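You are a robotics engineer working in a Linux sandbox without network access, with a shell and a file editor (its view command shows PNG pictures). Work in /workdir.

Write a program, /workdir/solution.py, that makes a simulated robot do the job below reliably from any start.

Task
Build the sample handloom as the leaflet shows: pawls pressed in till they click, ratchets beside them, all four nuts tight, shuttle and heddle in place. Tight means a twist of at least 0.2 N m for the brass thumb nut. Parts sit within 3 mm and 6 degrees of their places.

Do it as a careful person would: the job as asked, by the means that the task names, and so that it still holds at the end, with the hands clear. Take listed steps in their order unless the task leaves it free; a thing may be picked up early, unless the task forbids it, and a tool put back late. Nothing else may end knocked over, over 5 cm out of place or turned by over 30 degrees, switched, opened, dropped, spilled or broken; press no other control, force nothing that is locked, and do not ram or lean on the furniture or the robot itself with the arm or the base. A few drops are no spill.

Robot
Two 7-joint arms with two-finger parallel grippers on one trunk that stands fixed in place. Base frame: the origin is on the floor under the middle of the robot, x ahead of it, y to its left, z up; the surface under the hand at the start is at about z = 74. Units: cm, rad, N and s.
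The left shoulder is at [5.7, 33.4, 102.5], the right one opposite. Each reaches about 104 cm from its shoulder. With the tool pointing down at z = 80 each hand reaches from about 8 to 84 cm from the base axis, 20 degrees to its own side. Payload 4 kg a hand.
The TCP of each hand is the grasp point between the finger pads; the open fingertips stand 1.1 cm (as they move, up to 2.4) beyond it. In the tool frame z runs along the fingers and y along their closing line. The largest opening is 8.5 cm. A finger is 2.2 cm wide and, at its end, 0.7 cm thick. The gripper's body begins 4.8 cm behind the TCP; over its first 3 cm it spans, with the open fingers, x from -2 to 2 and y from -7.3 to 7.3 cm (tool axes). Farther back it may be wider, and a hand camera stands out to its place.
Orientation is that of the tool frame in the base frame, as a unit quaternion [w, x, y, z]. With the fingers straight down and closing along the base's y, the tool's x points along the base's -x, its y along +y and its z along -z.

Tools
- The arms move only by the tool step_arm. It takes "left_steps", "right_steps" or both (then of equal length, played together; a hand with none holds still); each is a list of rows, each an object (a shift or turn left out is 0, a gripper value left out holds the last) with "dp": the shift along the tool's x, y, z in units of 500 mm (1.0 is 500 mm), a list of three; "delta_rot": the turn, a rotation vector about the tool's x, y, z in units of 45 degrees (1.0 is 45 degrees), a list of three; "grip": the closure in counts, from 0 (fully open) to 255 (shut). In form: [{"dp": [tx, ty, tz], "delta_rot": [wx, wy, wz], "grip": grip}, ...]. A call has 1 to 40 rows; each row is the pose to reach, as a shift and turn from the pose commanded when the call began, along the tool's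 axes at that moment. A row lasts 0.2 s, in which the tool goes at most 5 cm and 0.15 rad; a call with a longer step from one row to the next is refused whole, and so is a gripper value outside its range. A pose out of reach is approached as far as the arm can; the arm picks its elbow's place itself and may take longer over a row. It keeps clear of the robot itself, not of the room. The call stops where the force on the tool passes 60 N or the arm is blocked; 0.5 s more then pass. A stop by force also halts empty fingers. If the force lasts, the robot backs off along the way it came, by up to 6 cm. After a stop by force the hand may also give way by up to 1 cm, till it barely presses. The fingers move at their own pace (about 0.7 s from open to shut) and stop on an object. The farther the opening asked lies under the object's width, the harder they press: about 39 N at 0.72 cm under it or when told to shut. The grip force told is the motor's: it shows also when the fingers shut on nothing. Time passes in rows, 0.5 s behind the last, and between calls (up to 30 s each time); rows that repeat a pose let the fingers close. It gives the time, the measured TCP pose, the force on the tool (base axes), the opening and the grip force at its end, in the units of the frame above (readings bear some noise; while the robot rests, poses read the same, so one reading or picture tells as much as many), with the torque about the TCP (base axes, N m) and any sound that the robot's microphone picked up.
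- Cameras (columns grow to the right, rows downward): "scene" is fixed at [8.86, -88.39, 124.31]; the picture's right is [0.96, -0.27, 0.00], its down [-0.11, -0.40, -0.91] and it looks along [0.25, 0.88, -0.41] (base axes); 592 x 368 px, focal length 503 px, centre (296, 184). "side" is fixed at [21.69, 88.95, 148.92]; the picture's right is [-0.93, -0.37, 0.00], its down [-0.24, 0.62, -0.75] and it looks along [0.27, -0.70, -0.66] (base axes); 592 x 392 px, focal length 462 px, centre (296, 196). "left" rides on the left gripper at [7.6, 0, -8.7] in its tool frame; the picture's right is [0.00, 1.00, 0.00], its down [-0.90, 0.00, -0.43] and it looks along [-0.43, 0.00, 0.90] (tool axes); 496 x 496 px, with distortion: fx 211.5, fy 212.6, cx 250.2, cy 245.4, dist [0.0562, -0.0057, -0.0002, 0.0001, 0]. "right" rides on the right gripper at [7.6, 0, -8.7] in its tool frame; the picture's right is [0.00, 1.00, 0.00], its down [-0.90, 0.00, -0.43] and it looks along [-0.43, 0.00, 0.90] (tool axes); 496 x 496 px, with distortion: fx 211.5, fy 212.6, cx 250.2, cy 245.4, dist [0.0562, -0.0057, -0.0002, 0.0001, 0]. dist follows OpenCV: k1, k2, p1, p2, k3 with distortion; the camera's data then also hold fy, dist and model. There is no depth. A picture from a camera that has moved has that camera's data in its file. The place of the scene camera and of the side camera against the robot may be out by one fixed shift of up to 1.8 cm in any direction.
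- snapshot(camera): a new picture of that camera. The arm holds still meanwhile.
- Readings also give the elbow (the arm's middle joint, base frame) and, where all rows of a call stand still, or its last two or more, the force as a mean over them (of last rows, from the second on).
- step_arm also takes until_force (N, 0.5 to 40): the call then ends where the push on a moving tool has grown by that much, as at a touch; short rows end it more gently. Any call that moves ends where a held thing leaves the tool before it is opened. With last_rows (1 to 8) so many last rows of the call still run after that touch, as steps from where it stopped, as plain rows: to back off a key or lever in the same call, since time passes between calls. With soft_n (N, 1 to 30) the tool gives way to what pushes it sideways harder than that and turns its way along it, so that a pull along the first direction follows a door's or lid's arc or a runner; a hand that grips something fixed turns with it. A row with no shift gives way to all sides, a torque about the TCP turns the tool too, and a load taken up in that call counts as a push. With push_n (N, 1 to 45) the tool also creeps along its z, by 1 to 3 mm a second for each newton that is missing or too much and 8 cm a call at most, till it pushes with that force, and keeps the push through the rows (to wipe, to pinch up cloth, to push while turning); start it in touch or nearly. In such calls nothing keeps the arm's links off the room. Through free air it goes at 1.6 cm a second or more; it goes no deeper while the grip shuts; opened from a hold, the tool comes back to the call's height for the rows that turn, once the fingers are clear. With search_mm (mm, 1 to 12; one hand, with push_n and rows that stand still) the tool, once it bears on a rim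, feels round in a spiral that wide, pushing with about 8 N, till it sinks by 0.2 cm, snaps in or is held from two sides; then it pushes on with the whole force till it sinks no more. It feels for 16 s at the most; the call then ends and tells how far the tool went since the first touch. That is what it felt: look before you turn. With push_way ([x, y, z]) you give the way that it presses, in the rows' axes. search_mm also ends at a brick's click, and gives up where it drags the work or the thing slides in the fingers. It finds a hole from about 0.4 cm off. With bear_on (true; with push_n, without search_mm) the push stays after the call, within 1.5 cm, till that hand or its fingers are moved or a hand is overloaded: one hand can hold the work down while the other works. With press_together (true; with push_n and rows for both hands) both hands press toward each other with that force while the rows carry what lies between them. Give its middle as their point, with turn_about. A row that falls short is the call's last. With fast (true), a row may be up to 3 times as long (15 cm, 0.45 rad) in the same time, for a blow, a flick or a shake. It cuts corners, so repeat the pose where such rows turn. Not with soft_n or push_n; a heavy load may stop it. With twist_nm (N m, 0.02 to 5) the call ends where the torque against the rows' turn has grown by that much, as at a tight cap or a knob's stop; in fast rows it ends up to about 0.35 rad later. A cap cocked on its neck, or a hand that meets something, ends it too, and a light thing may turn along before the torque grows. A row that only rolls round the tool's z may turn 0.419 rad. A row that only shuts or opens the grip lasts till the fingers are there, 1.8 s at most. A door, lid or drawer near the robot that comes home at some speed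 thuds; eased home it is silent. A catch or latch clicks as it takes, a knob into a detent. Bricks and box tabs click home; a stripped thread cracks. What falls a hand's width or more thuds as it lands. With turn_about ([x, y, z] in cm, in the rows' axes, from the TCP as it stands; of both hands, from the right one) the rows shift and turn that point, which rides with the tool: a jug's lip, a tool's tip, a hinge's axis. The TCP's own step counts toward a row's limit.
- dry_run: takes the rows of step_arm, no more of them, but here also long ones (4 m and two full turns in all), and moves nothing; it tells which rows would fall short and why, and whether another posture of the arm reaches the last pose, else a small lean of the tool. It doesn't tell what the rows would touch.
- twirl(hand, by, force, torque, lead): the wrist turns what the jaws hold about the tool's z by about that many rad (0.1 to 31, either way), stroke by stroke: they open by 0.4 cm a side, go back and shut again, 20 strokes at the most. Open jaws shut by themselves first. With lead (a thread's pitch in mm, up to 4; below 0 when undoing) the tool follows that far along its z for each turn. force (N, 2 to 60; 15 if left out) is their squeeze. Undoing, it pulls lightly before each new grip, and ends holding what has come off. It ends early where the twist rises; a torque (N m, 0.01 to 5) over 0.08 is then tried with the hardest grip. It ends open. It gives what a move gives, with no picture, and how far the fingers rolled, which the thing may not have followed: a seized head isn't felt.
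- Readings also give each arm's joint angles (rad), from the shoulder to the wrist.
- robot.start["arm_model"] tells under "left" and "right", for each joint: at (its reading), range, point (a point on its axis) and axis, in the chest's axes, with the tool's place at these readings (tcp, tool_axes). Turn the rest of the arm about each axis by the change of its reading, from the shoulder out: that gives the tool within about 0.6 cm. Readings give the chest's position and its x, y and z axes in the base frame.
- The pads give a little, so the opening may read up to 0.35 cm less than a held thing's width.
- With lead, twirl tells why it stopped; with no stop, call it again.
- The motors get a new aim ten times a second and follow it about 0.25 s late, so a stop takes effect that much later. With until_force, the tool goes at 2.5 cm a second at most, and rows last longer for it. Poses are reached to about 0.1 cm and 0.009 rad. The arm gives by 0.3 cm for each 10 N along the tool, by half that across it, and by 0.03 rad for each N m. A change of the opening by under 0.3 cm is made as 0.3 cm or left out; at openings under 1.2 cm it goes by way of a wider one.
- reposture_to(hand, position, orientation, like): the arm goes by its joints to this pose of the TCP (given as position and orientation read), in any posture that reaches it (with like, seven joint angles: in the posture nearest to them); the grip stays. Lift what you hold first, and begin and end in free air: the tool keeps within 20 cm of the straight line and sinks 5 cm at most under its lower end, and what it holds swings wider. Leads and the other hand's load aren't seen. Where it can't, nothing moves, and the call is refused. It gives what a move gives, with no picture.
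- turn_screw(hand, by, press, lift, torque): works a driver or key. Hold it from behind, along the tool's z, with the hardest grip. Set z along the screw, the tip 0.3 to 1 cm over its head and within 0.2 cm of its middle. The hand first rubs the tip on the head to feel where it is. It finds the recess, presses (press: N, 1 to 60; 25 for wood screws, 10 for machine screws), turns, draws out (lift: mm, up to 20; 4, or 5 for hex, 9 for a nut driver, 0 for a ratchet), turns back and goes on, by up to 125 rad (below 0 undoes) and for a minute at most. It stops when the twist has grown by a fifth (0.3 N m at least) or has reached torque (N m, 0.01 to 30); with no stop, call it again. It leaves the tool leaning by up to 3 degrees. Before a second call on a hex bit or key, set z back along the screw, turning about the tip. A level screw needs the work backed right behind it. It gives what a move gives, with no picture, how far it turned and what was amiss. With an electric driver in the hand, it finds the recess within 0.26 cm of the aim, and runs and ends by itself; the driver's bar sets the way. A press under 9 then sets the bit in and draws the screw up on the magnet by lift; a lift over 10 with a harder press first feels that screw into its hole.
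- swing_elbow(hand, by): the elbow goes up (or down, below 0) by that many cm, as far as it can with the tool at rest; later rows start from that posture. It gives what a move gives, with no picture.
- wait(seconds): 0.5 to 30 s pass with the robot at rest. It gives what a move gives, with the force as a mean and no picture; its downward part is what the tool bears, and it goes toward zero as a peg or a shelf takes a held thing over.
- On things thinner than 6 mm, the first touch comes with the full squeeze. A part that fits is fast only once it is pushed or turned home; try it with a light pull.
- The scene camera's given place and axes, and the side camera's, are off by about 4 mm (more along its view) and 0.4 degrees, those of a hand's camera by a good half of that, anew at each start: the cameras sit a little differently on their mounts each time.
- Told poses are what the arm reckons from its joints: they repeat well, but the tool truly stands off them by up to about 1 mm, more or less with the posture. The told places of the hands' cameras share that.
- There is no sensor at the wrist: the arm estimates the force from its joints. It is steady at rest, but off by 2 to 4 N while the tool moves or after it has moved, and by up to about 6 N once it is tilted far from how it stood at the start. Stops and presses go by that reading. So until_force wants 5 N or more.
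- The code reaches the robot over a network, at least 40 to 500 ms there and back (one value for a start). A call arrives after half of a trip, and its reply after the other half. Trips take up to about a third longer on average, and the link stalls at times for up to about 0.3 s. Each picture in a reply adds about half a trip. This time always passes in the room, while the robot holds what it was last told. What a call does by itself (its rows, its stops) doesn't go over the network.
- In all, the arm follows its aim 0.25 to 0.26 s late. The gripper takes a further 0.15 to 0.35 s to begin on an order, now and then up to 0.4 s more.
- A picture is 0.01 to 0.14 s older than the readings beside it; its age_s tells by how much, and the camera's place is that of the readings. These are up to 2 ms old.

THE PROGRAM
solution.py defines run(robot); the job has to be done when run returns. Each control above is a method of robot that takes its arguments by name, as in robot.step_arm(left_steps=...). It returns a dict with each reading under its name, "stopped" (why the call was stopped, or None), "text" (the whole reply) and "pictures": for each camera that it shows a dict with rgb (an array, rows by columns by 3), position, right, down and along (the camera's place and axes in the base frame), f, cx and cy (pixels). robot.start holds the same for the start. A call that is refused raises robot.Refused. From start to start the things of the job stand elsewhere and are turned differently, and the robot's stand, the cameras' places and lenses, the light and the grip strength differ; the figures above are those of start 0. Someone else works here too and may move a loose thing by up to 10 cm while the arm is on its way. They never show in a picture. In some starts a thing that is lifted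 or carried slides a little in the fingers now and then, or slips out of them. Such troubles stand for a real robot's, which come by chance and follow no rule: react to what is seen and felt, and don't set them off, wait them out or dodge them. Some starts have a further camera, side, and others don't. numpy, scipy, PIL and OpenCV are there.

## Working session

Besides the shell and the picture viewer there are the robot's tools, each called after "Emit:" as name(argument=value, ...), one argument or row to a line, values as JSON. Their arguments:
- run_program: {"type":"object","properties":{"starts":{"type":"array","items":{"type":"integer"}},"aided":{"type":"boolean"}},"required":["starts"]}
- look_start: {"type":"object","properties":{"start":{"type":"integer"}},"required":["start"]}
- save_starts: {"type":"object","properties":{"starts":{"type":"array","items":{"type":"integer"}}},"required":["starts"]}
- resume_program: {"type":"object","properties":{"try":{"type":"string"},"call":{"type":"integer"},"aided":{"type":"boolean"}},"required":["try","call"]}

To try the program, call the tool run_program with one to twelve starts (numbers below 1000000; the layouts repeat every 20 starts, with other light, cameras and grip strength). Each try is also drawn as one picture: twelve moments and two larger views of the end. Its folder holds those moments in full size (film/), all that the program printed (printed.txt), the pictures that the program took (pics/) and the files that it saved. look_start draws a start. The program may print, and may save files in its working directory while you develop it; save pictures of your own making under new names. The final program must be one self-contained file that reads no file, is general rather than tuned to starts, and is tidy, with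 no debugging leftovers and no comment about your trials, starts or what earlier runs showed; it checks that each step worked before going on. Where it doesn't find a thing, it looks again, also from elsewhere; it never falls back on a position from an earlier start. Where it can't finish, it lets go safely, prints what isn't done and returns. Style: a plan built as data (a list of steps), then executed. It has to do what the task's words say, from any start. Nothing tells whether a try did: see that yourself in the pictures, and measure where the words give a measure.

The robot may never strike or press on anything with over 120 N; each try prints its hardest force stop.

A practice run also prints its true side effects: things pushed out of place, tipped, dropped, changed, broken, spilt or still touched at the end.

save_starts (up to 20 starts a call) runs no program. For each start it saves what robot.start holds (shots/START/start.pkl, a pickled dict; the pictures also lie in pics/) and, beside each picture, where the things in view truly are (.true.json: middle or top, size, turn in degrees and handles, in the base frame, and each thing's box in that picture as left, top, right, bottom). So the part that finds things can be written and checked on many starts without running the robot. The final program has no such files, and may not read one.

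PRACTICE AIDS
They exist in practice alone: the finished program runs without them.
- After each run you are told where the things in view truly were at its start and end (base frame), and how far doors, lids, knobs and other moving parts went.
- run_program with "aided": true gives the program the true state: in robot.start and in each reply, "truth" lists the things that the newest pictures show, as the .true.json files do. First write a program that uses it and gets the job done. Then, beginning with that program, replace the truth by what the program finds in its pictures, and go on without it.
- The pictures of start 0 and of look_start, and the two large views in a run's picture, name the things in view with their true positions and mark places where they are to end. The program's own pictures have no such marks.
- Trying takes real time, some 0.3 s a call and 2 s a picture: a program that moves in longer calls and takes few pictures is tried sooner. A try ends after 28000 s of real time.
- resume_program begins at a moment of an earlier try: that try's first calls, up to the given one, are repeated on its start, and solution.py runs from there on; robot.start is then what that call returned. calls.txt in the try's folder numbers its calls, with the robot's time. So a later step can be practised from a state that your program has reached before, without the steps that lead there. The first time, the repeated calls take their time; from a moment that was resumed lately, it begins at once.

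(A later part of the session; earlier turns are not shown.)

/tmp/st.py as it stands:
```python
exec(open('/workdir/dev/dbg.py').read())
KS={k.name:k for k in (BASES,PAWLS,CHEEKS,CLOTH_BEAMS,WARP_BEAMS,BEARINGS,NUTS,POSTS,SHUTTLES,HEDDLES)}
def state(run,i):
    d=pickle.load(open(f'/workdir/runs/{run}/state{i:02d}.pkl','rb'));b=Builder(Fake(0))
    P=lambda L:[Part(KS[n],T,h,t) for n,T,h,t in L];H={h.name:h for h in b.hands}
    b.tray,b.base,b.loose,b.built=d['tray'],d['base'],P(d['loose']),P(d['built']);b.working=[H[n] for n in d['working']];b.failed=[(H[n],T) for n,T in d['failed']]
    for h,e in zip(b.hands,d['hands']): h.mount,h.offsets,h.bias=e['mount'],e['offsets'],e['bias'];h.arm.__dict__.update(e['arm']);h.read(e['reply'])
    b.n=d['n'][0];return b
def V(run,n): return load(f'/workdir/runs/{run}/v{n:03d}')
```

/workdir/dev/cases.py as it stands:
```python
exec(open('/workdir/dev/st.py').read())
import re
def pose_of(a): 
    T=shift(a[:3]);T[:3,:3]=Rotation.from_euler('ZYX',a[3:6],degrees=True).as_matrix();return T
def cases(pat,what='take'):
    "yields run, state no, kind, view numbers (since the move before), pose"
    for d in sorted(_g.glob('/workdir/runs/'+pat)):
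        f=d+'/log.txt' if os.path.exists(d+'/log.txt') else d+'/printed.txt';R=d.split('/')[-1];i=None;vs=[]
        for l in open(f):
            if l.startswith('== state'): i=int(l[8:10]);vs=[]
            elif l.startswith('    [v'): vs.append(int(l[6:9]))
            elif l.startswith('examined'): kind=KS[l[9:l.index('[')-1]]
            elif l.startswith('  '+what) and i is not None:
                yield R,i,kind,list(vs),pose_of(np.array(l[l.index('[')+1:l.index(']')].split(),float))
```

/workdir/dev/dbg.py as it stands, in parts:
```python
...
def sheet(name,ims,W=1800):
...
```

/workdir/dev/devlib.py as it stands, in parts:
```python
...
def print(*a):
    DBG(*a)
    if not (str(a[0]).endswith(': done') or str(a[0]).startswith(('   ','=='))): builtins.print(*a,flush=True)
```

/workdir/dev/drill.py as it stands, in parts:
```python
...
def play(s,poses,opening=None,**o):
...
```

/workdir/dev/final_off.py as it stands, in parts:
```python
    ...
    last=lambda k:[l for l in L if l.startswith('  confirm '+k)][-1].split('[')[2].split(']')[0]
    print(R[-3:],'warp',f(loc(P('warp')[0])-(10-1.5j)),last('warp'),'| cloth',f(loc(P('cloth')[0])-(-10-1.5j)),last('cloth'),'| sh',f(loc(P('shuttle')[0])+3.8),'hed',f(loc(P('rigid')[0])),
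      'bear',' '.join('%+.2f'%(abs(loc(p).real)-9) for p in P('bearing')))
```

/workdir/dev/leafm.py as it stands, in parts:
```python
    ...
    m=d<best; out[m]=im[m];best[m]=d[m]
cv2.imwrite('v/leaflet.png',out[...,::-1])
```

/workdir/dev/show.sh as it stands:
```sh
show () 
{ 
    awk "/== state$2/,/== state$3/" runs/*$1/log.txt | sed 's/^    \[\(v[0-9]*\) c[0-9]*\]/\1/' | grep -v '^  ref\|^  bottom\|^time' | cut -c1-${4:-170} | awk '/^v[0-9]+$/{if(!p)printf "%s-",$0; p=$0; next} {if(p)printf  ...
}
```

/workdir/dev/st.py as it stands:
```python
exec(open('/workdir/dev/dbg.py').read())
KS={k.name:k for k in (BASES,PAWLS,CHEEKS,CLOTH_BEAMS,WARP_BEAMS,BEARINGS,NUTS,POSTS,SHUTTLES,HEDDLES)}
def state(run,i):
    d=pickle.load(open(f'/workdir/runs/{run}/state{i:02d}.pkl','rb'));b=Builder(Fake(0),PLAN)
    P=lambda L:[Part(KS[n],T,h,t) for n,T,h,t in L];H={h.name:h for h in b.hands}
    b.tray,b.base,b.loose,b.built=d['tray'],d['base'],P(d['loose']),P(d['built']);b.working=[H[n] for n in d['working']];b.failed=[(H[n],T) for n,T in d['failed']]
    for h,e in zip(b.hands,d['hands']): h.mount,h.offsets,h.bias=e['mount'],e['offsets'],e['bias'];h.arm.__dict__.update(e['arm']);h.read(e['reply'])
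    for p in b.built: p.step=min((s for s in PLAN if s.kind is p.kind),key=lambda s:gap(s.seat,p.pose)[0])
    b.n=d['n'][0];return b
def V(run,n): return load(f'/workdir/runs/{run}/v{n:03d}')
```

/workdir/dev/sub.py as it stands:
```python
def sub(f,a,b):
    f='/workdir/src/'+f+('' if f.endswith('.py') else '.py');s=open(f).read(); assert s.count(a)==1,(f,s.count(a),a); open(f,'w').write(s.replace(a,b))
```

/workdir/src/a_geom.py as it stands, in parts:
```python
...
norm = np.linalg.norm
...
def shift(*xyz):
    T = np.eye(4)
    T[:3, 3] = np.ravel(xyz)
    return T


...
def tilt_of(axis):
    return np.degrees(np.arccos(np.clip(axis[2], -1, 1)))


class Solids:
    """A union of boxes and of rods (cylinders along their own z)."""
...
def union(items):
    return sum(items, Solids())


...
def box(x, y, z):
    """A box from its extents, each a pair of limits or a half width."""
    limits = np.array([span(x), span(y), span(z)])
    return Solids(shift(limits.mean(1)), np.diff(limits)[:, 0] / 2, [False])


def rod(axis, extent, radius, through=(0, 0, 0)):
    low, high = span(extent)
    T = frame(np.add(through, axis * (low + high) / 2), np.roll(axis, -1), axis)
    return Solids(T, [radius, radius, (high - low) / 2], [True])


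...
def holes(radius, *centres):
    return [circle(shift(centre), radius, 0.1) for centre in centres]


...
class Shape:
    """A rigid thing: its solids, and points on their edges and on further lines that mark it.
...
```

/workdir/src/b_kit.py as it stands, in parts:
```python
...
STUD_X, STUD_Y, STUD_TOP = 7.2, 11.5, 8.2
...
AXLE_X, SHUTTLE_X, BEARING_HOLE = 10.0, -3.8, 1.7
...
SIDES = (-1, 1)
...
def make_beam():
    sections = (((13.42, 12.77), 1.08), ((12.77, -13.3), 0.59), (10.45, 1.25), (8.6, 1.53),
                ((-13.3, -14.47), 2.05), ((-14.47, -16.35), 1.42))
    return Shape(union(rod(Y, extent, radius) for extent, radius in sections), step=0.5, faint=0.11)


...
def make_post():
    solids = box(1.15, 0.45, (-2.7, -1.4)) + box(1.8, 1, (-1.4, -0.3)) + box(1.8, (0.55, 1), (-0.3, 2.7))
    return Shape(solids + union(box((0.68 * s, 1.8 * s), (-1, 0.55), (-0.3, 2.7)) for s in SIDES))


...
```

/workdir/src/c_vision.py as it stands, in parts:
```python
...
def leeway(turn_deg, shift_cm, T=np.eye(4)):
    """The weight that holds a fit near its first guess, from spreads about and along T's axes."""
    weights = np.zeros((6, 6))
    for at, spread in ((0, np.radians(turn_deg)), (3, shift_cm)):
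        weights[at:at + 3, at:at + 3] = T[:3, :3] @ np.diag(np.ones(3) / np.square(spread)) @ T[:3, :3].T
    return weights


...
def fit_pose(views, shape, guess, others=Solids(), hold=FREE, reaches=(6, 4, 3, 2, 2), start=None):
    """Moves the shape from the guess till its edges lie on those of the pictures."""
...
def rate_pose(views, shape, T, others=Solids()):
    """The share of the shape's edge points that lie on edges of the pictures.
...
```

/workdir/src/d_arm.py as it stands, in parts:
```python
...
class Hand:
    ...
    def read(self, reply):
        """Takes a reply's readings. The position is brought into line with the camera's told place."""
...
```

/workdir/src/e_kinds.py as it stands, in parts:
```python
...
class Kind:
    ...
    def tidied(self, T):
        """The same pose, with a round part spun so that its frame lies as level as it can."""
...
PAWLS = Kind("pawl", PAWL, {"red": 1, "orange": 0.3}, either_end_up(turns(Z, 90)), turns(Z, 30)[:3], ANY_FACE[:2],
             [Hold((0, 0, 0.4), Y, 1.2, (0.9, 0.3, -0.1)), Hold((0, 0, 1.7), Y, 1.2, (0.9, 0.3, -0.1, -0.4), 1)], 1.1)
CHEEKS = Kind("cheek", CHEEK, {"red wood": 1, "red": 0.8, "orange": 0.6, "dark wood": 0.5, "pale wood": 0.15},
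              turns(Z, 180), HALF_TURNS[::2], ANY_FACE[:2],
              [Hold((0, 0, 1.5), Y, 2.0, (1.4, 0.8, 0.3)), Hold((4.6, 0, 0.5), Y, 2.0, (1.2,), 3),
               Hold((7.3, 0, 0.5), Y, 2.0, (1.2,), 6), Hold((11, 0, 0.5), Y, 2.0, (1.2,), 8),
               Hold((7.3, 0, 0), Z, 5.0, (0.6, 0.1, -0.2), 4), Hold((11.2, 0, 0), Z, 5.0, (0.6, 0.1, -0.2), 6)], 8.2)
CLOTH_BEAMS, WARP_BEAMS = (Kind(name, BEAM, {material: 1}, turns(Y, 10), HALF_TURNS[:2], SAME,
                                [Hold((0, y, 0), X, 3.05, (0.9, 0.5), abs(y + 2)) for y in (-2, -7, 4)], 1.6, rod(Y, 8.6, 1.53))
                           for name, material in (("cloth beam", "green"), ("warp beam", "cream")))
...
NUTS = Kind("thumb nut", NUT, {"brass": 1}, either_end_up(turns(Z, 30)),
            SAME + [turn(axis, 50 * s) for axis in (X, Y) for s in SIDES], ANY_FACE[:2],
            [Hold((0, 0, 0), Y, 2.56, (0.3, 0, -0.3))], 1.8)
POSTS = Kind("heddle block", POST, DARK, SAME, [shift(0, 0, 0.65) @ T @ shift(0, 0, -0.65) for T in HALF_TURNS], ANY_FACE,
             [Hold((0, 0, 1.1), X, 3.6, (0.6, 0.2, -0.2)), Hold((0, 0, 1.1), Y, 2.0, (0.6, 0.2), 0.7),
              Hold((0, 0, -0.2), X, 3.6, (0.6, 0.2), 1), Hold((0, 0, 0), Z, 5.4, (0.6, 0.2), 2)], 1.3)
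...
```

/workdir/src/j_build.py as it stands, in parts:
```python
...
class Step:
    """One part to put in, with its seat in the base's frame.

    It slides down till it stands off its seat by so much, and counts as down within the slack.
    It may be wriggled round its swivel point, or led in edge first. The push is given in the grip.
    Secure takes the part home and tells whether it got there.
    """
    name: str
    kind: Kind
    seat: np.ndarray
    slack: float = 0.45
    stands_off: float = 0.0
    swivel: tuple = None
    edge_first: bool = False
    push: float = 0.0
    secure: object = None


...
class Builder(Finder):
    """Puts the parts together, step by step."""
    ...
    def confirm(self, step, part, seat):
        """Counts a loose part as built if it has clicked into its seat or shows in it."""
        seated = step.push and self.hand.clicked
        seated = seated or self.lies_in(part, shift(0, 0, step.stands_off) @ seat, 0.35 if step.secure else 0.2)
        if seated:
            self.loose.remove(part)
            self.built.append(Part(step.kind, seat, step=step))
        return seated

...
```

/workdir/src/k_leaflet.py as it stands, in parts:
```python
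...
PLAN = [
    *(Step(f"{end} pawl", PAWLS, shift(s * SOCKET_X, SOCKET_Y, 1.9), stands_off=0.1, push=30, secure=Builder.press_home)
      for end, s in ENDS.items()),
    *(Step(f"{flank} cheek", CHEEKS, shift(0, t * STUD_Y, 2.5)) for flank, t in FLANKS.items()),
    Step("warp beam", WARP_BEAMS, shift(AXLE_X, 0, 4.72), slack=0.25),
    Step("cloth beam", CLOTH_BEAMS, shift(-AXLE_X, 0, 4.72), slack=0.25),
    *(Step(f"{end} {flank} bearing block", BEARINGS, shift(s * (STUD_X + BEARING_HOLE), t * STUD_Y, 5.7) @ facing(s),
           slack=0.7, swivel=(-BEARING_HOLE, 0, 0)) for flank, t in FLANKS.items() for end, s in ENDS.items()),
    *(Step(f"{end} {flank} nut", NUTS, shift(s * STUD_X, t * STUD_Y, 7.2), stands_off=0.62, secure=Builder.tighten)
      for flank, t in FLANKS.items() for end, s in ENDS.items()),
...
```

```bash
cd /workdir; python3 - <<'E'
exec(open('/workdir/dev/sub.py').read())
sub('b_kit','''((13.42, 12.77), 1.08), ((12.77, -13.3), 0.59), (10.45, 1.25), (8.6, 1.53),
                ((-13.3, -14.47), 2.05), ((-14.47, -16.35), 1.42))''','''((13.21, 12.56), 1.08), ((12.56, -13.49), 0.59), (10.25, 1.25), (8.4, 1.53),
                ((-13.49, -14.68), 2.05), ((-14.68, -16.55), 1.42))''')
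sub('e_kinds','rod(Y, 8.6, 1.53)','rod(Y, 8.4, 1.53)')
sub('j_build','''    It slides down till it stands off its seat by so much, and counts as down within the slack.
''','''    It slides down till it stands off its seat by so much. It counts as down within the slack, as in place within the play.
''')
sub('j_build','''    stands_off: float = 0.0
''','''    play: float = 0.2
    stands_off: float = 0.0
''')
sub('j_build','@ seat, 0.35 if step.secure else 0.2)','@ seat, step.play)')
sub('k_leaflet','stands_off=0.1, push=30, secure','play=0.35, stands_off=0.1, push=30,\n           secure')
sub('k_leaflet','''secure=Builder.press_home)
      for end''','''secure=Builder.press_home) for end''')
sub('k_leaflet','stands_off=0.62, secure','play=0.35, stands_off=0.62, secure')
sub('k_leaflet','shift(AXLE_X, 0, 4.72), slack=0.25','shift(AXLE_X, 0, 4.72), slack=0.25, play=0.29')
sub('k_leaflet','shift(-AXLE_X, 0, 4.72), slack=0.25','shift(-AXLE_X, 0, 4.72), slack=0.25, play=0.29')
E
sed -i 's/(10-1.5j)/(10-1.71j)/; s/(-10-1.5j)/(-10-1.71j)/; s/real)-9)/real)-8.9)/' dev/final_off.py
sed -n 12,25p src/k_leaflet.py
cat > /tmp/b.py <<'E'
exec(open('/workdir/dev/cases.py').read())
ALL=list(cases('025_*'))
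def tune(kinds,mk,p,step,n=14):
    C=[(R,vs,T) for R,i,k,vs,T in ALL if k in kinds]
    C=C[::max(1,len(C)//n)]
    s=mk(**p)
    F=[(vs,fit_pose(vs,s,T,Solids(),leeway(3,.3),(3,2,2)).pose) for vs,T in (([V(R,n) for n in vs[-3:]],T) for R,vs,T in C)]
    print(kinds[0].name,len(F))
    for k in p:
        ds=np.arange(-5,6)*step;sc=[np.mean([rate_pose(vs,sh,T).support for vs,T in F]) for sh in (mk(**{**p,k:p[k]+d}) for d in ds)]
        print('  ',k,p[k],'best %.2f'%(p[k]+ds[np.argmax(sc)]),((np.array(sc)-max(sc))*1000).round().astype(int),flush=True)
def post(tx,ty,z0,z1,z2,sy,sx):
    solids = box(tx, ty, (z0, z1)) + box(1.8, 1, (z1, z2)) + box(1.8, (sy, 1), (z2, 2.7))
    return Shape(solids + union(box((sx * s, 1.8 * s), (-1, sy), (z2, 2.7)) for s in SIDES),step=.2)
tune([POSTS],post,dict(tx=1.15,ty=.45,z0=-2.7,z1=-1.4,z2=-.3,sy=.55,sx=.68),.05,18)
E
OMP_NUM_THREADS=1 python3 -W ignore /tmp/b.py
```

```text
PLAN = [
    *(Step(f"{end} pawl", PAWLS, shift(s * SOCKET_X, SOCKET_Y, 1.9), play=0.35, stands_off=0.1, push=30,
           secure=Builder.press_home) for end, s in ENDS.items()),
    *(Step(f"{flank} cheek", CHEEKS, shift(0, t * STUD_Y, 2.5)) for flank, t in FLANKS.items()),
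    Step("warp beam", WARP_BEAMS, shift(AXLE_X, 0, 4.72), slack=0.25, play=0.29),
    Step("cloth beam", CLOTH_BEAMS, shift(-AXLE_X, 0, 4.72), slack=0.25, play=0.29),
    *(Step(f"{end} {flank} bearing block", BEARINGS, shift(s * (STUD_X + BEARING_HOLE), t * STUD_Y, 5.7) @ facing(s),
           slack=0.7, swivel=(-BEARING_HOLE, 0, 0)) for flank, t in FLANKS.items() for end, s in ENDS.items()),
    *(Step(f"{end} {flank} nut", NUTS, shift(s * STUD_X, t * STUD_Y, 7.2), play=0.35, stands_off=0.62, secure=Builder.tighten)
      for flank, t in FLANKS.items() for end, s in ENDS.items()),
    *(Step(f"{flank} heddle block", POSTS, shift(0, t * STUD_Y, 6.4) @ facing(t)) for flank, t in FLANKS.items()),
    Step("shuttle", SHUTTLES, shift(SHUTTLE_X, 0, 4.75), slack=0.25),
    Step("heddle", HEDDLES, shift(0, 0, 10.2), edge_first=True),
]
heddle block 21
   tx 1.15 best 1.20 [-10 -10 -10  -8  -5  -1   0  -3  -8 -11 -12]
   ty 0.45 best 0.50 [ -6  -6  -4  -2  -1   0   0  -3  -9 -15 -20]
   z0 -2.7 best -2.70 [-11 -10  -8  -6  -3   0   0  -3  -5  -6  -7]
   z1 -1.4 best -1.45 [-36 -28 -17  -6   0   0  -4 -11 -19 -28 -36]
   z2 -0.3 best -0.55 [  0  -2  -4  -4  -6  -7  -8  -9 -10 -12 -12]
   sy 0.55 best 0.50 [-22 -21 -16  -5   0  -2 -13 -22 -28 -35 -38]
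   sx 0.68 best 0.63 [-170 -159 -120  -53    0  -12  -77 -133 -162 -176 -198]
```

```bash
cd /workdir; python3 - <<'E'
exec(open('/workdir/dev/sub.py').read())
sub('b_kit','''box(1.15, 0.45, (-2.7, -1.4)) + box(1.8, 1, (-1.4, -0.3)) + box(1.8, (0.55, 1), (-0.3, 2.7))''','''box(1.19, 0.48, (-2.7, -1.44)) + box(1.8, 1, (-1.44, -0.68)) + box(1.8, (0.51, 1), (-0.68, 2.7))''')
sub('b_kit','box((0.68 * s, 1.8 * s), (-1, 0.55), (-0.3, 2.7))','box((0.645 * s, 1.8 * s), (-1, 0.51), (-0.68, 2.7))')
sub('k_leaflet','t * STUD_Y, 6.4)','t * STUD_Y, 6.44)')
E
python3 - <<'E'
s=open('/tmp/b.py').read()
s=s[:s.index('def post')]+'''
def post(z2):
    solids = box(1.19, .48, (-2.7, -1.44)) + box(1.8, 1, (-1.44, z2)) + box(1.8, (.51, 1), (z2, 2.7))
    return Shape(solids + union(box((.645 * s, 1.8 * s), (-1, .51), (z2, 2.7)) for s in SIDES),step=.2)
tune([POSTS],post,dict(z2=-.68),.07,18)
tune([NUTS],lambda r,h,q:Shape(rod(Z, h, r), holes(q, (0, 0, -h), (0, 0, h)), step=0.25),dict(r=1.33,h=.8,q=.29),.03,20)
tune([PAWLS],lambda a,h:Shape(box(a,a,h)),dict(a=.6,h=3),.03,12)
def cheek(a,b,c,d,z):
    solids = box(12.2, 1, (-2.5, 1.0))
    for s in SIDES:
        for x0, x1, top in ((a, c, 2.5), (c, d, z), (d, 9.36, 2.5), (9.36, 10.64, 1.6), (10.64, 12.2, 2.5)):
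            solids += box((s * x0, s * x1), 1, (1.0, top))
        solids += box(a, (b * s, s), (1.0, 2.5))
    return Shape(solids, holes(.33, (-7.2, 0, 2.5), (7.2, 0, 2.5)), step=0.25)
tune([CHEEKS],cheek,dict(a=1.25,b=.57,c=2.35,d=5.27,z=1.9),.04,9)
'''
open('/tmp/b.py','w').write(s)
E
OMP_NUM_THREADS=1 python3 -W ignore /tmp/b.py
```

```text
heddle block 21
   z2 -0.68 best -0.68 [-16 -13 -10  -7  -3   0  -2  -6  -8 -10 -11]
thumb nut 26
   r 1.33 best 1.33 [-275 -237 -175  -95  -26    0  -34 -111 -208 -300 -365]
   h 0.8 best 0.80 [-84 -57 -34 -16  -4   0  -4 -16 -36 -59 -87]
   q 0.29 best 0.29 [-111  -90  -62  -34   -7    0  -20  -62 -113 -156 -184]
pawl 18
   a 0.6 best 0.60 [-471 -383 -264 -126  -23    0  -59 -168 -286 -383 -449]
   h 3 best 3.00 [-27 -19 -12  -4  -1   0  -4  -7 -12 -21 -30]
cheek 9
   a 1.25 best 1.25 [-63 -53 -39 -21  -6   0  -6 -20 -37 -51 -61]
   b 0.57 best 0.57 [-24 -20 -15  -8  -1   0  -5 -13 -21 -28 -32]
   c 2.35 best 2.35 [-35 -30 -25 -16  -6   0  -4 -16 -28 -39 -47]
   d 5.27 best 5.27 [-35 -32 -25 -16  -4   0  -4 -11 -16 -23 -35]
   z 1.9 best 1.98 [-14 -12 -11  -8  -7   0  -1   0   0  -1  -1]
```

```bash
cd /workdir; source dev/show.sh; show 025_start142 13 14 150 | grep -v '  base\|in hand'| head -30; echo; show 025_start146 08 09 150 | grep -v '  base\|in hand'| head -30
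```

```text
== state13 at call 576
v158-v159 examined thumb nut [79.61 -37.66 75.21 101.66 54.17 0] 0.44 2
v160-v160 examined thumb nut [79.78 -37.72 75.39 176.06 61.33 0] 0.46 3
found thumb nut [79.91 -37.73 75.39 177.93 90 0] 0.46
move front right nut right False 6.89 [78.42 -37.68 76.88 -2.07 -45 180] [61.88 -17.33 77.73 -60.12 30 -180] (0 0 0) 3.96
v161-v161   take right [79.92 -37.72 75.4 -2.8 -90 0.01] by [0 0.01 -0.01 0 0 -0.72] 0.45 0.40 80
front right nut: the thumb nut is no longer where it was
  confirm bearing block [-0.03 0.26 -1.56] [-0.06 -0 0.01] 0.57 273
v165-v166 examined thumb nut [79.86 -37.9 75.31 173.42 90 0] 0.51 2
v167-v167 examined thumb nut [79.92 -37.91 75.26 173.43 90 0] 0.56 3
move front right nut right False 7.12 [78.87 -37.79 77.08 173.43 30 180] [61.88 -17.33 77.97 119.88 -30 180] (0 0 0) 3.96
v168-v168   take right [79.91 -37.92 75.27 173.78 90 0] by [-0.01 0.01 0 0 0 -0.34] 0.54 0.48 75
  held 2.52 [-0.09 0.06 -0.07 -0.01 -0.41 -0.15] [0.5 2.2 0.3]
  lowered [-0.03 -0 0.09] [-1.4 4.1 0]
v171-v172 examined thumb nut [61.61 -16.91 75.3 -55.89 6.02 0] 0.68 2
move front right nut right False 12.65 [61.75 -17.12 77.69 154.24 -5.21 176.98] [61.35 -16.42 78.01 149.88 0 -180] (0 0 0) 3.96
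v173-v173   take right [61.59 -16.92 75.25 154.32 -7.4 -0.86] by [0.01 0.02 -0.05 -0.04 -2.19 2.16] 0.69 0.68 61
  held 2.68 [0.02 0.02 -0.01 -0.15 0.23 -0.1] [-0.2 1.2 1.4]
  lowered [0.03 -0.05 -0.2] [0.5 0.8 1.2]
v176-v177 examined thumb nut [61.39 -16.47 75.11 0 0 0] 0.64 2
move front right nut right True 0.47 [61.39 -16.47 77.51 150 0 180] [54.99 -3.71 86.01 150.51 0 180] (0 0 0) 3.96
v178-v178   take right [61.39 -16.47 75.1 -30 0 -180] by [0 0 0.01 0 0 0] 0.63 0.59 59
  held 2.64 [-0.01 0.03 -0.03 0.02 -0.08 -0.14] [-0.9 2.5 0.7]
  lowered [0.03 -0.04 -0.31] [-1.9 3.6 -0.1]
  confirm thumb nut [-0.04 -1.49 2.8] [0.04 -0.01 -0.05] 0.50 158
  twirled [-0.09 -0.02 -0.64] [-0.9 2.7 0.9] time_s: 1713.0 | fingers rolled: 17.977 | strokes: 6
  twirled [0.03 0.05 -0.5] [-1.8 2.5 -0.2] time_s: 1786.8 | fingers rolled: 16.232 | strokes: 6
  twirled [-0.04 -0.07 -0.04] [-0.6 2.3 -0.5] time_s: 1823.1 | fingers rolled: 3.368 | strokes: 4 | stopped: the twist at the wrist rose to the torque
  confirm thumb nut [0.01 0.45 1.97] [-0.02 -0.03 -0.14] 0.42 137
  confirm thumb nut [0.01 0.69 2.57] [-0.02 -0.03 -0.12] 0.45 197

== state08 at call 417
v138-v139 examined bearing block [52.79 37.17 75.46 29.86 0 0] 0.70 2
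move back right bearing block left True 3.20 [52.79 37.17 77.06 -60.14 0 180] [58.2 -9.23 83.71 -89.83 0 -180] (0 0 0) 7.20
v140-v140   take left [52.8 37.18 75.47 29.83 0 0] by [0.01 0.01 0.01 -0.03 0 0] 0.73 0.77 82
  blocked [0.07 0.02 -0.6 0.08 0.01 -0.26] [2.1 -0.5 1.8]
back right bearing block: the fingers do not get round the bearing block
  confirm bearing block [-0.72 -1.1 1.14] [0.06 0.01 0.01] 0.73 268
  confirm bearing block [-0.36 0.13 -0.38] [-0.12 0.01 -0.06] 0.71 173
v144-v145 examined bearing block [41.93 33.99 77.12 84.79 0 -180] 0.21 2
v146-v146 examined bearing block [41.96 34.11 76.03 81.22 -12.55 -179.98] 0.17 3
found bearing block [46.62 37.58 75.45 -41.27 0 0] 0.79
A bearing block is no longer where it was.
v147-v148 examined bearing block [46.64 37.53 75.47 -41.29 0 -0.01] 0.80 2
move back right bearing block left True 2.52 [44.59 39.34 77.82 138.71 15 -179.99] [55.46 -9.29 84.45 -179.83 15 -180] (-2.10 0 0) 3.40
v149-v149   take left [46.64 37.55 75.48 -41.37 0 -0.01] by [-0.01 0.01 0.02 -0.08 0 0] 0.81 0.83 82
  held 1.99 [0.01 -0.01 -0.03 0.09 0.32 -0.14] [1 0.9 0.1]
  lowered [-0.06 -0.05 1.32] [2.4 1.6 -1.1]
  pushed [-0.01 -0.04 0.38]
  wriggled [0.02 -0.05 -0.05]
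  confirm bearing block [0.62 0.06 -0.47] [0.02 0 -0.05] 0.78 156
back right bearing block: done
== state09 at call 478
```

```bash
cd /workdir; python3 - <<'E'
import glob,re,numpy as np,collections
S=collections.defaultdict(list)
for d in sorted(glob.glob('runs/025_*')):
    kind=None
    for l in open(d+'/log.txt'):
        m=re.match(r'(examined|found|  confirm) ([a-z ]+) \[.*\] ([\d.]+)',l)
        if m: S[m[1].strip(),m[2]].append(float(m[3]));kind=m[2]
        m=re.match(r'  take .*\] ([\d.]+) ([\d.]+) (\d+)',l)
        if m and float(m[2])>.25: S['last',kind].append(float(m[2]))
        m=re.match(r'  base .*\] ([\d.]+) (\d+)',l)
        if m: S['loom',''].append(float(m[1]))
for k in sorted(S): v=np.sort(S[k]);print(k,len(v),v[:6],np.median(v).round(2))
E
```

```text
('confirm', 'bearing block') 47 [0.57 0.64 0.67 0.67 0.67 0.68] 0.73
('confirm', 'cheek') 18 [0.74 0.77 0.77 0.78 0.79 0.79] 0.8
('confirm', 'cloth beam') 47 [0.57 0.61 0.62 0.63 0.64 0.64] 0.75
('confirm', 'heddle') 18 [0.68 0.69 0.69 0.72 0.74 0.74] 0.8
('confirm', 'heddle block') 18 [0.6  0.69 0.7  0.71 0.72 0.73] 0.76
('confirm', 'pawl') 2 [0.71 0.81] 0.76
('confirm', 'shuttle') 19 [0.7  0.71 0.71 0.73 0.74 0.75] 0.77
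('confirm', 'thumb nut') 74 [0.42 0.45 0.5  0.5  0.56 0.59] 0.71
('confirm', 'warp beam') 24 [0.61 0.63 0.63 0.65 0.66 0.7 ] 0.74
('examined', 'bearing block') 47 [0.06 0.1  0.14 0.17 0.17 0.21] 0.8
('examined', 'cheek') 18 [0.66 0.68 0.75 0.76 0.76 0.79] 0.81
('examined', 'cloth beam') 16 [0.67 0.73 0.74 0.74 0.76 0.77] 0.8
('examined', 'heddle') 9 [0.66 0.68 0.7  0.7  0.71 0.71] 0.71
('examined', 'heddle block') 24 [0.31 0.33 0.62 0.62 0.64 0.64] 0.74
('examined', 'pawl') 18 [0.71 0.72 0.72 0.73 0.74 0.74] 0.76
('examined', 'shuttle') 9 [0.7  0.72 0.73 0.73 0.75 0.79] 0.75
('examined', 'thumb nut') 57 [0.19 0.32 0.44 0.45 0.46 0.51] 0.75
('examined', 'warp beam') 10 [0.71 0.74 0.79 0.79 0.81 0.81] 0.81
('found', 'bearing block') 40 [0.65 0.69 0.7  0.7  0.72 0.73] 0.8
('found', 'cheek') 18 [0.69 0.7  0.71 0.72 0.73 0.76] 0.81
('found', 'cloth beam') 9 [0.59 0.71 0.72 0.77 0.78 0.78] 0.78
('found', 'heddle') 9 [0.77 0.78 0.79 0.82 0.82 0.84] 0.82
('found', 'heddle block') 19 [0.61 0.63 0.64 0.65 0.66 0.71] 0.77
('found', 'pawl') 18 [0.63 0.64 0.68 0.69 0.7  0.7 ] 0.72
('found', 'shuttle') 9 [0.69 0.75 0.77 0.78 0.82 0.82] 0.82
('found', 'thumb nut') 38 [0.46 0.46 0.51 0.53 0.61 0.67] 0.76
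('found', 'warp beam') 9 [0.67 0.71 0.72 0.76 0.77 0.78] 0.77
('last', 'bearing block') 38 [0.65 0.67 0.7  0.72 0.72 0.73] 0.82
('last', 'cheek') 18 [0.76 0.76 0.78 0.78 0.78 0.8 ] 0.83
('last', 'cloth beam') 16 [0.55 0.66 0.68 0.68 0.68 0.69] 0.7
('last', 'heddle') 9 [0.57 0.72 0.74 0.75 0.77 0.82] 0.77
('last', 'heddle block') 21 [0.64 0.68 0.69 0.69 0.7  0.7 ] 0.73
('last', 'pawl') 18 [0.48 0.62 0.63 0.64 0.64 0.65] 0.69
('last', 'shuttle') 9 [0.57 0.63 0.63 0.65 0.68 0.73] 0.68
('last', 'thumb nut') 50 [0.4  0.48 0.59 0.59 0.63 0.63] 0.72
('last', 'warp beam') 10 [0.53 0.6  0.6  0.61 0.7  0.73] 0.72
('loom', '') 738 [0.46 0.47 0.48 0.5  0.51 0.52] 0.69
```

```bash
cd /workdir; grep -n "def draw\|def raw\|def sheet" -A6 dev/dbg.py | cut -c1-200 | head -40; grep -n "thumb nut" runs/025_start142/log.txt | grep confirm | cut -c1-100;  awk '/== state13/,/== state14/' runs/025_start142/log.txt | tail -22 | cut -c1-80
```

```text
8:def draw(view,items,others=Solids(),sc=3,crop=True,size=None,reach=2):
9-    im=cv2.resize(view.rgb[...,::-1],None,fx=sc,fy=sc,interpolation=cv2.INTER_CUBIC); allp=[]
10-    for shape,T in items:
11-        e=match_edges(view,shape,T,others,reach); allp.append(view.project(apply(T,shape.skin)))
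12-        for p,m,s in zip(e.pixels,e.misses,e.strengths):
13-            c=(0,255,0) if s*np.exp(-0.5*(m/0.8)**2)>0.5 else (255,255,0)
14-            cv2.circle(im,tuple(np.round(((p+0.5)*sc-0.5)*16).astype(int)),14,c,-1,cv2.LINE_AA,4)
--
22:def sheet(name,ims,W=1800):
23-    rows=[];cur=[]
24-    for im in ims:
25-        im=im[:,:W]
26-        if sum(i.shape[1] for i in cur)+im.shape[1]>W: rows.append(cur);cur=[]
27-        cur.append(im)
28-    rows.append(cur);out=[]
--
54:def raw(v,sc=1.2,c=None,r=None):
55-    im=v.rgb[...,::-1]
56-    if c is not None:
57-        u=np.round(v.project(np.array(c,float))).astype(int); im=cv2.copyMakeBorder(im,r,r,r,r,0)[u[1]:u[1]+2*r,u[0]:u[0]+2*r]
58-    return cv2.rotate(cv2.resize(im,None,fx=sc,fy=sc,interpolation=cv2.INTER_CUBIC),cv2.ROTATE_180)
59-def ortho(view,o,u,v,nu,nv,S=40,g=1):
60-    a=(np.arange(int(nu*S))+0.5)/S-nu/2;b=nv/2-(np.arange(int(nv*S))+0.5)/S
354:  confirm thumb nut [0 0.12 0.55] [-0.01 -0.02 -0.04] 0.67 158
364:  confirm thumb nut [0 -1.57 0.24] [-0.01 0.03 -0.04] 0.60 148
397:  confirm thumb nut [-0.04 -2.61 1.55] [0.1 0.08 -0.15] 0.69 158
407:  confirm thumb nut [0.02 -2.3 -1.35] [0.05 0.02 -0.04] 0.63 141
428:  confirm thumb nut [0.01 -1.37 -0.58] [0.06 -0.11 -0.08] 0.68 159
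438:  confirm thumb nut [0 0.2 -0.42] [0.02 -0.04 -0.06] 0.63 135
500:  confirm thumb nut [-0.04 -1.49 2.8] [0.04 -0.01 -0.05] 0.50 158
510:  confirm thumb nut [0.01 0.45 1.97] [-0.02 -0.03 -0.14] 0.42 137
513:  confirm thumb nut [0.01 0.69 2.57] [-0.02 -0.03 -0.12] 0.45 197
516:  confirm thumb nut [-0.02 -1.71 1.64] [-0.01 -0.01 0.02] 0.50 307
    [v182 c671]
  base [62.17 7.8 76.4 0.06] by [0.02 0.05 0.02] 0.61 1373
  confirm thumb nut [-0.04 -1.49 2.8] [0.04 -0.01 -0.05] 0.50 158
    [v183 c673]
  base [62.16 7.76 76.4 0.02] by [-0.01 -0.04 -0.04] 0.56 957
  twirled [-0.09 -0.02 -0.64] [-0.9 2.7 0.9] time_s: 1713.0 | fingers rolled: 17
  twirled [0.03 0.05 -0.5] [-1.8 2.5 -0.2] time_s: 1786.8 | fingers rolled: 16.2
  twirled [-0.04 -0.07 -0.04] [-0.6 2.3 -0.5] time_s: 1823.1 | fingers rolled: 3
    [v184 c682]
  base [62.12 7.76 76.4 0.13] by [-0.05 0 0.11] 0.63 678
    [v185 c684]
  base [62.05 7.82 76.4 0.18] by [-0.07 0.06 0.06] 0.61 714
  confirm thumb nut [0.01 0.45 1.97] [-0.02 -0.03 -0.14] 0.42 137
    [v186 c686]
  base [62.16 7.79 76.4 0.1] by [0.11 -0.04 -0.08] 0.60 1038
  confirm thumb nut [0.01 0.69 2.57] [-0.02 -0.03 -0.12] 0.45 197
    [v187 c688]
  base [62.06 7.87 76.4 0.41] by [-0.1 0.08 0.31] 0.60 1307
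  confirm thumb nut [-0.02 -1.71 1.64] [-0.01 -0.01 0.02] 0.50 307
front right nut: done
time 1833.10 cpu 93.10 MB 277
== state14 at call 688
```

```bash
cd /workdir; cat > /tmp/a.py <<'E'
exec(open('/workdir/dev/cases.py').read())
R='025_start142';ims=[]
for n in (184,185,186,187):
    v=V(R,n);T=v.d['base']@shift(-7.2,-11.5,7.2)
    ims+=[raw(v,4,T[:3,3],42)]
for n in (159,167,172,177):
    v=V(R,n);c=(79.9,-37.8,75.3) if n<170 else (61.5,-16.7,75.2)
    ims+=[raw(v,4,c,42)]
sheet('nut',ims,1400)
E
python3 -W ignore /tmp/a.py
```

```text
(no output)
```

View /workdir/v/nut.png

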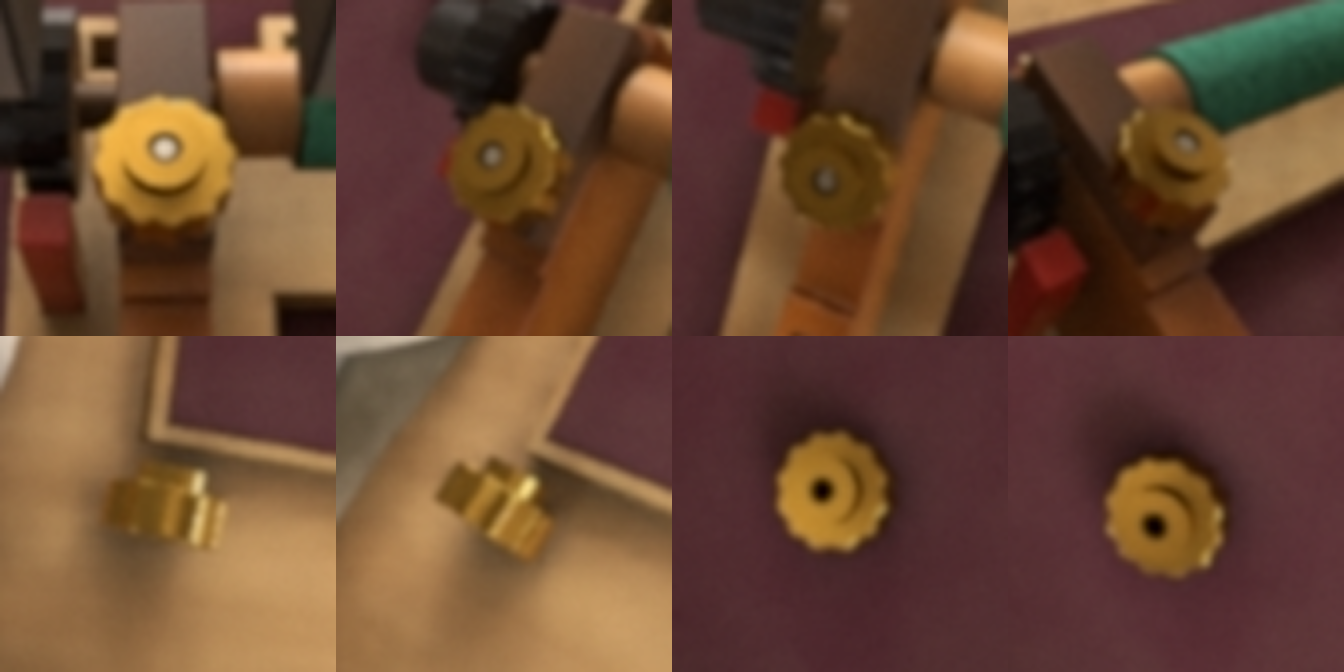

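```bash
cd /workdir; cat > /tmp/a.py <<'E'
exec(open('/workdir/dev/cases.py').read())
ims=[]
for R,i,k,vs,T in cases('025_*'):
    if k is NUTS:
        v=V(R,vs[-2]);im=raw(v,2.6,T[:3,3],30)
        tr=[e for e in v.d['truth'] if 'nut' in e['name'] and norm(np.array(e['centre'])-T[:3,3])<1]
        cv2.putText(im,'%s %d %.0f %s'%(R[-3:],i,tilt_of(NUTS.tidied(T)[:3,2]),tr[0]['tilt'] if tr else ''),(2,12),0,.45,(255,255,255),1)
        ims.append(im)
sheet('nut',ims,1600)
im=cv2.imread('v/leaflet.png');print(im.shape)
E
python3 -W ignore /tmp/a.py
```

```text
(1333, 1861, 3)
```

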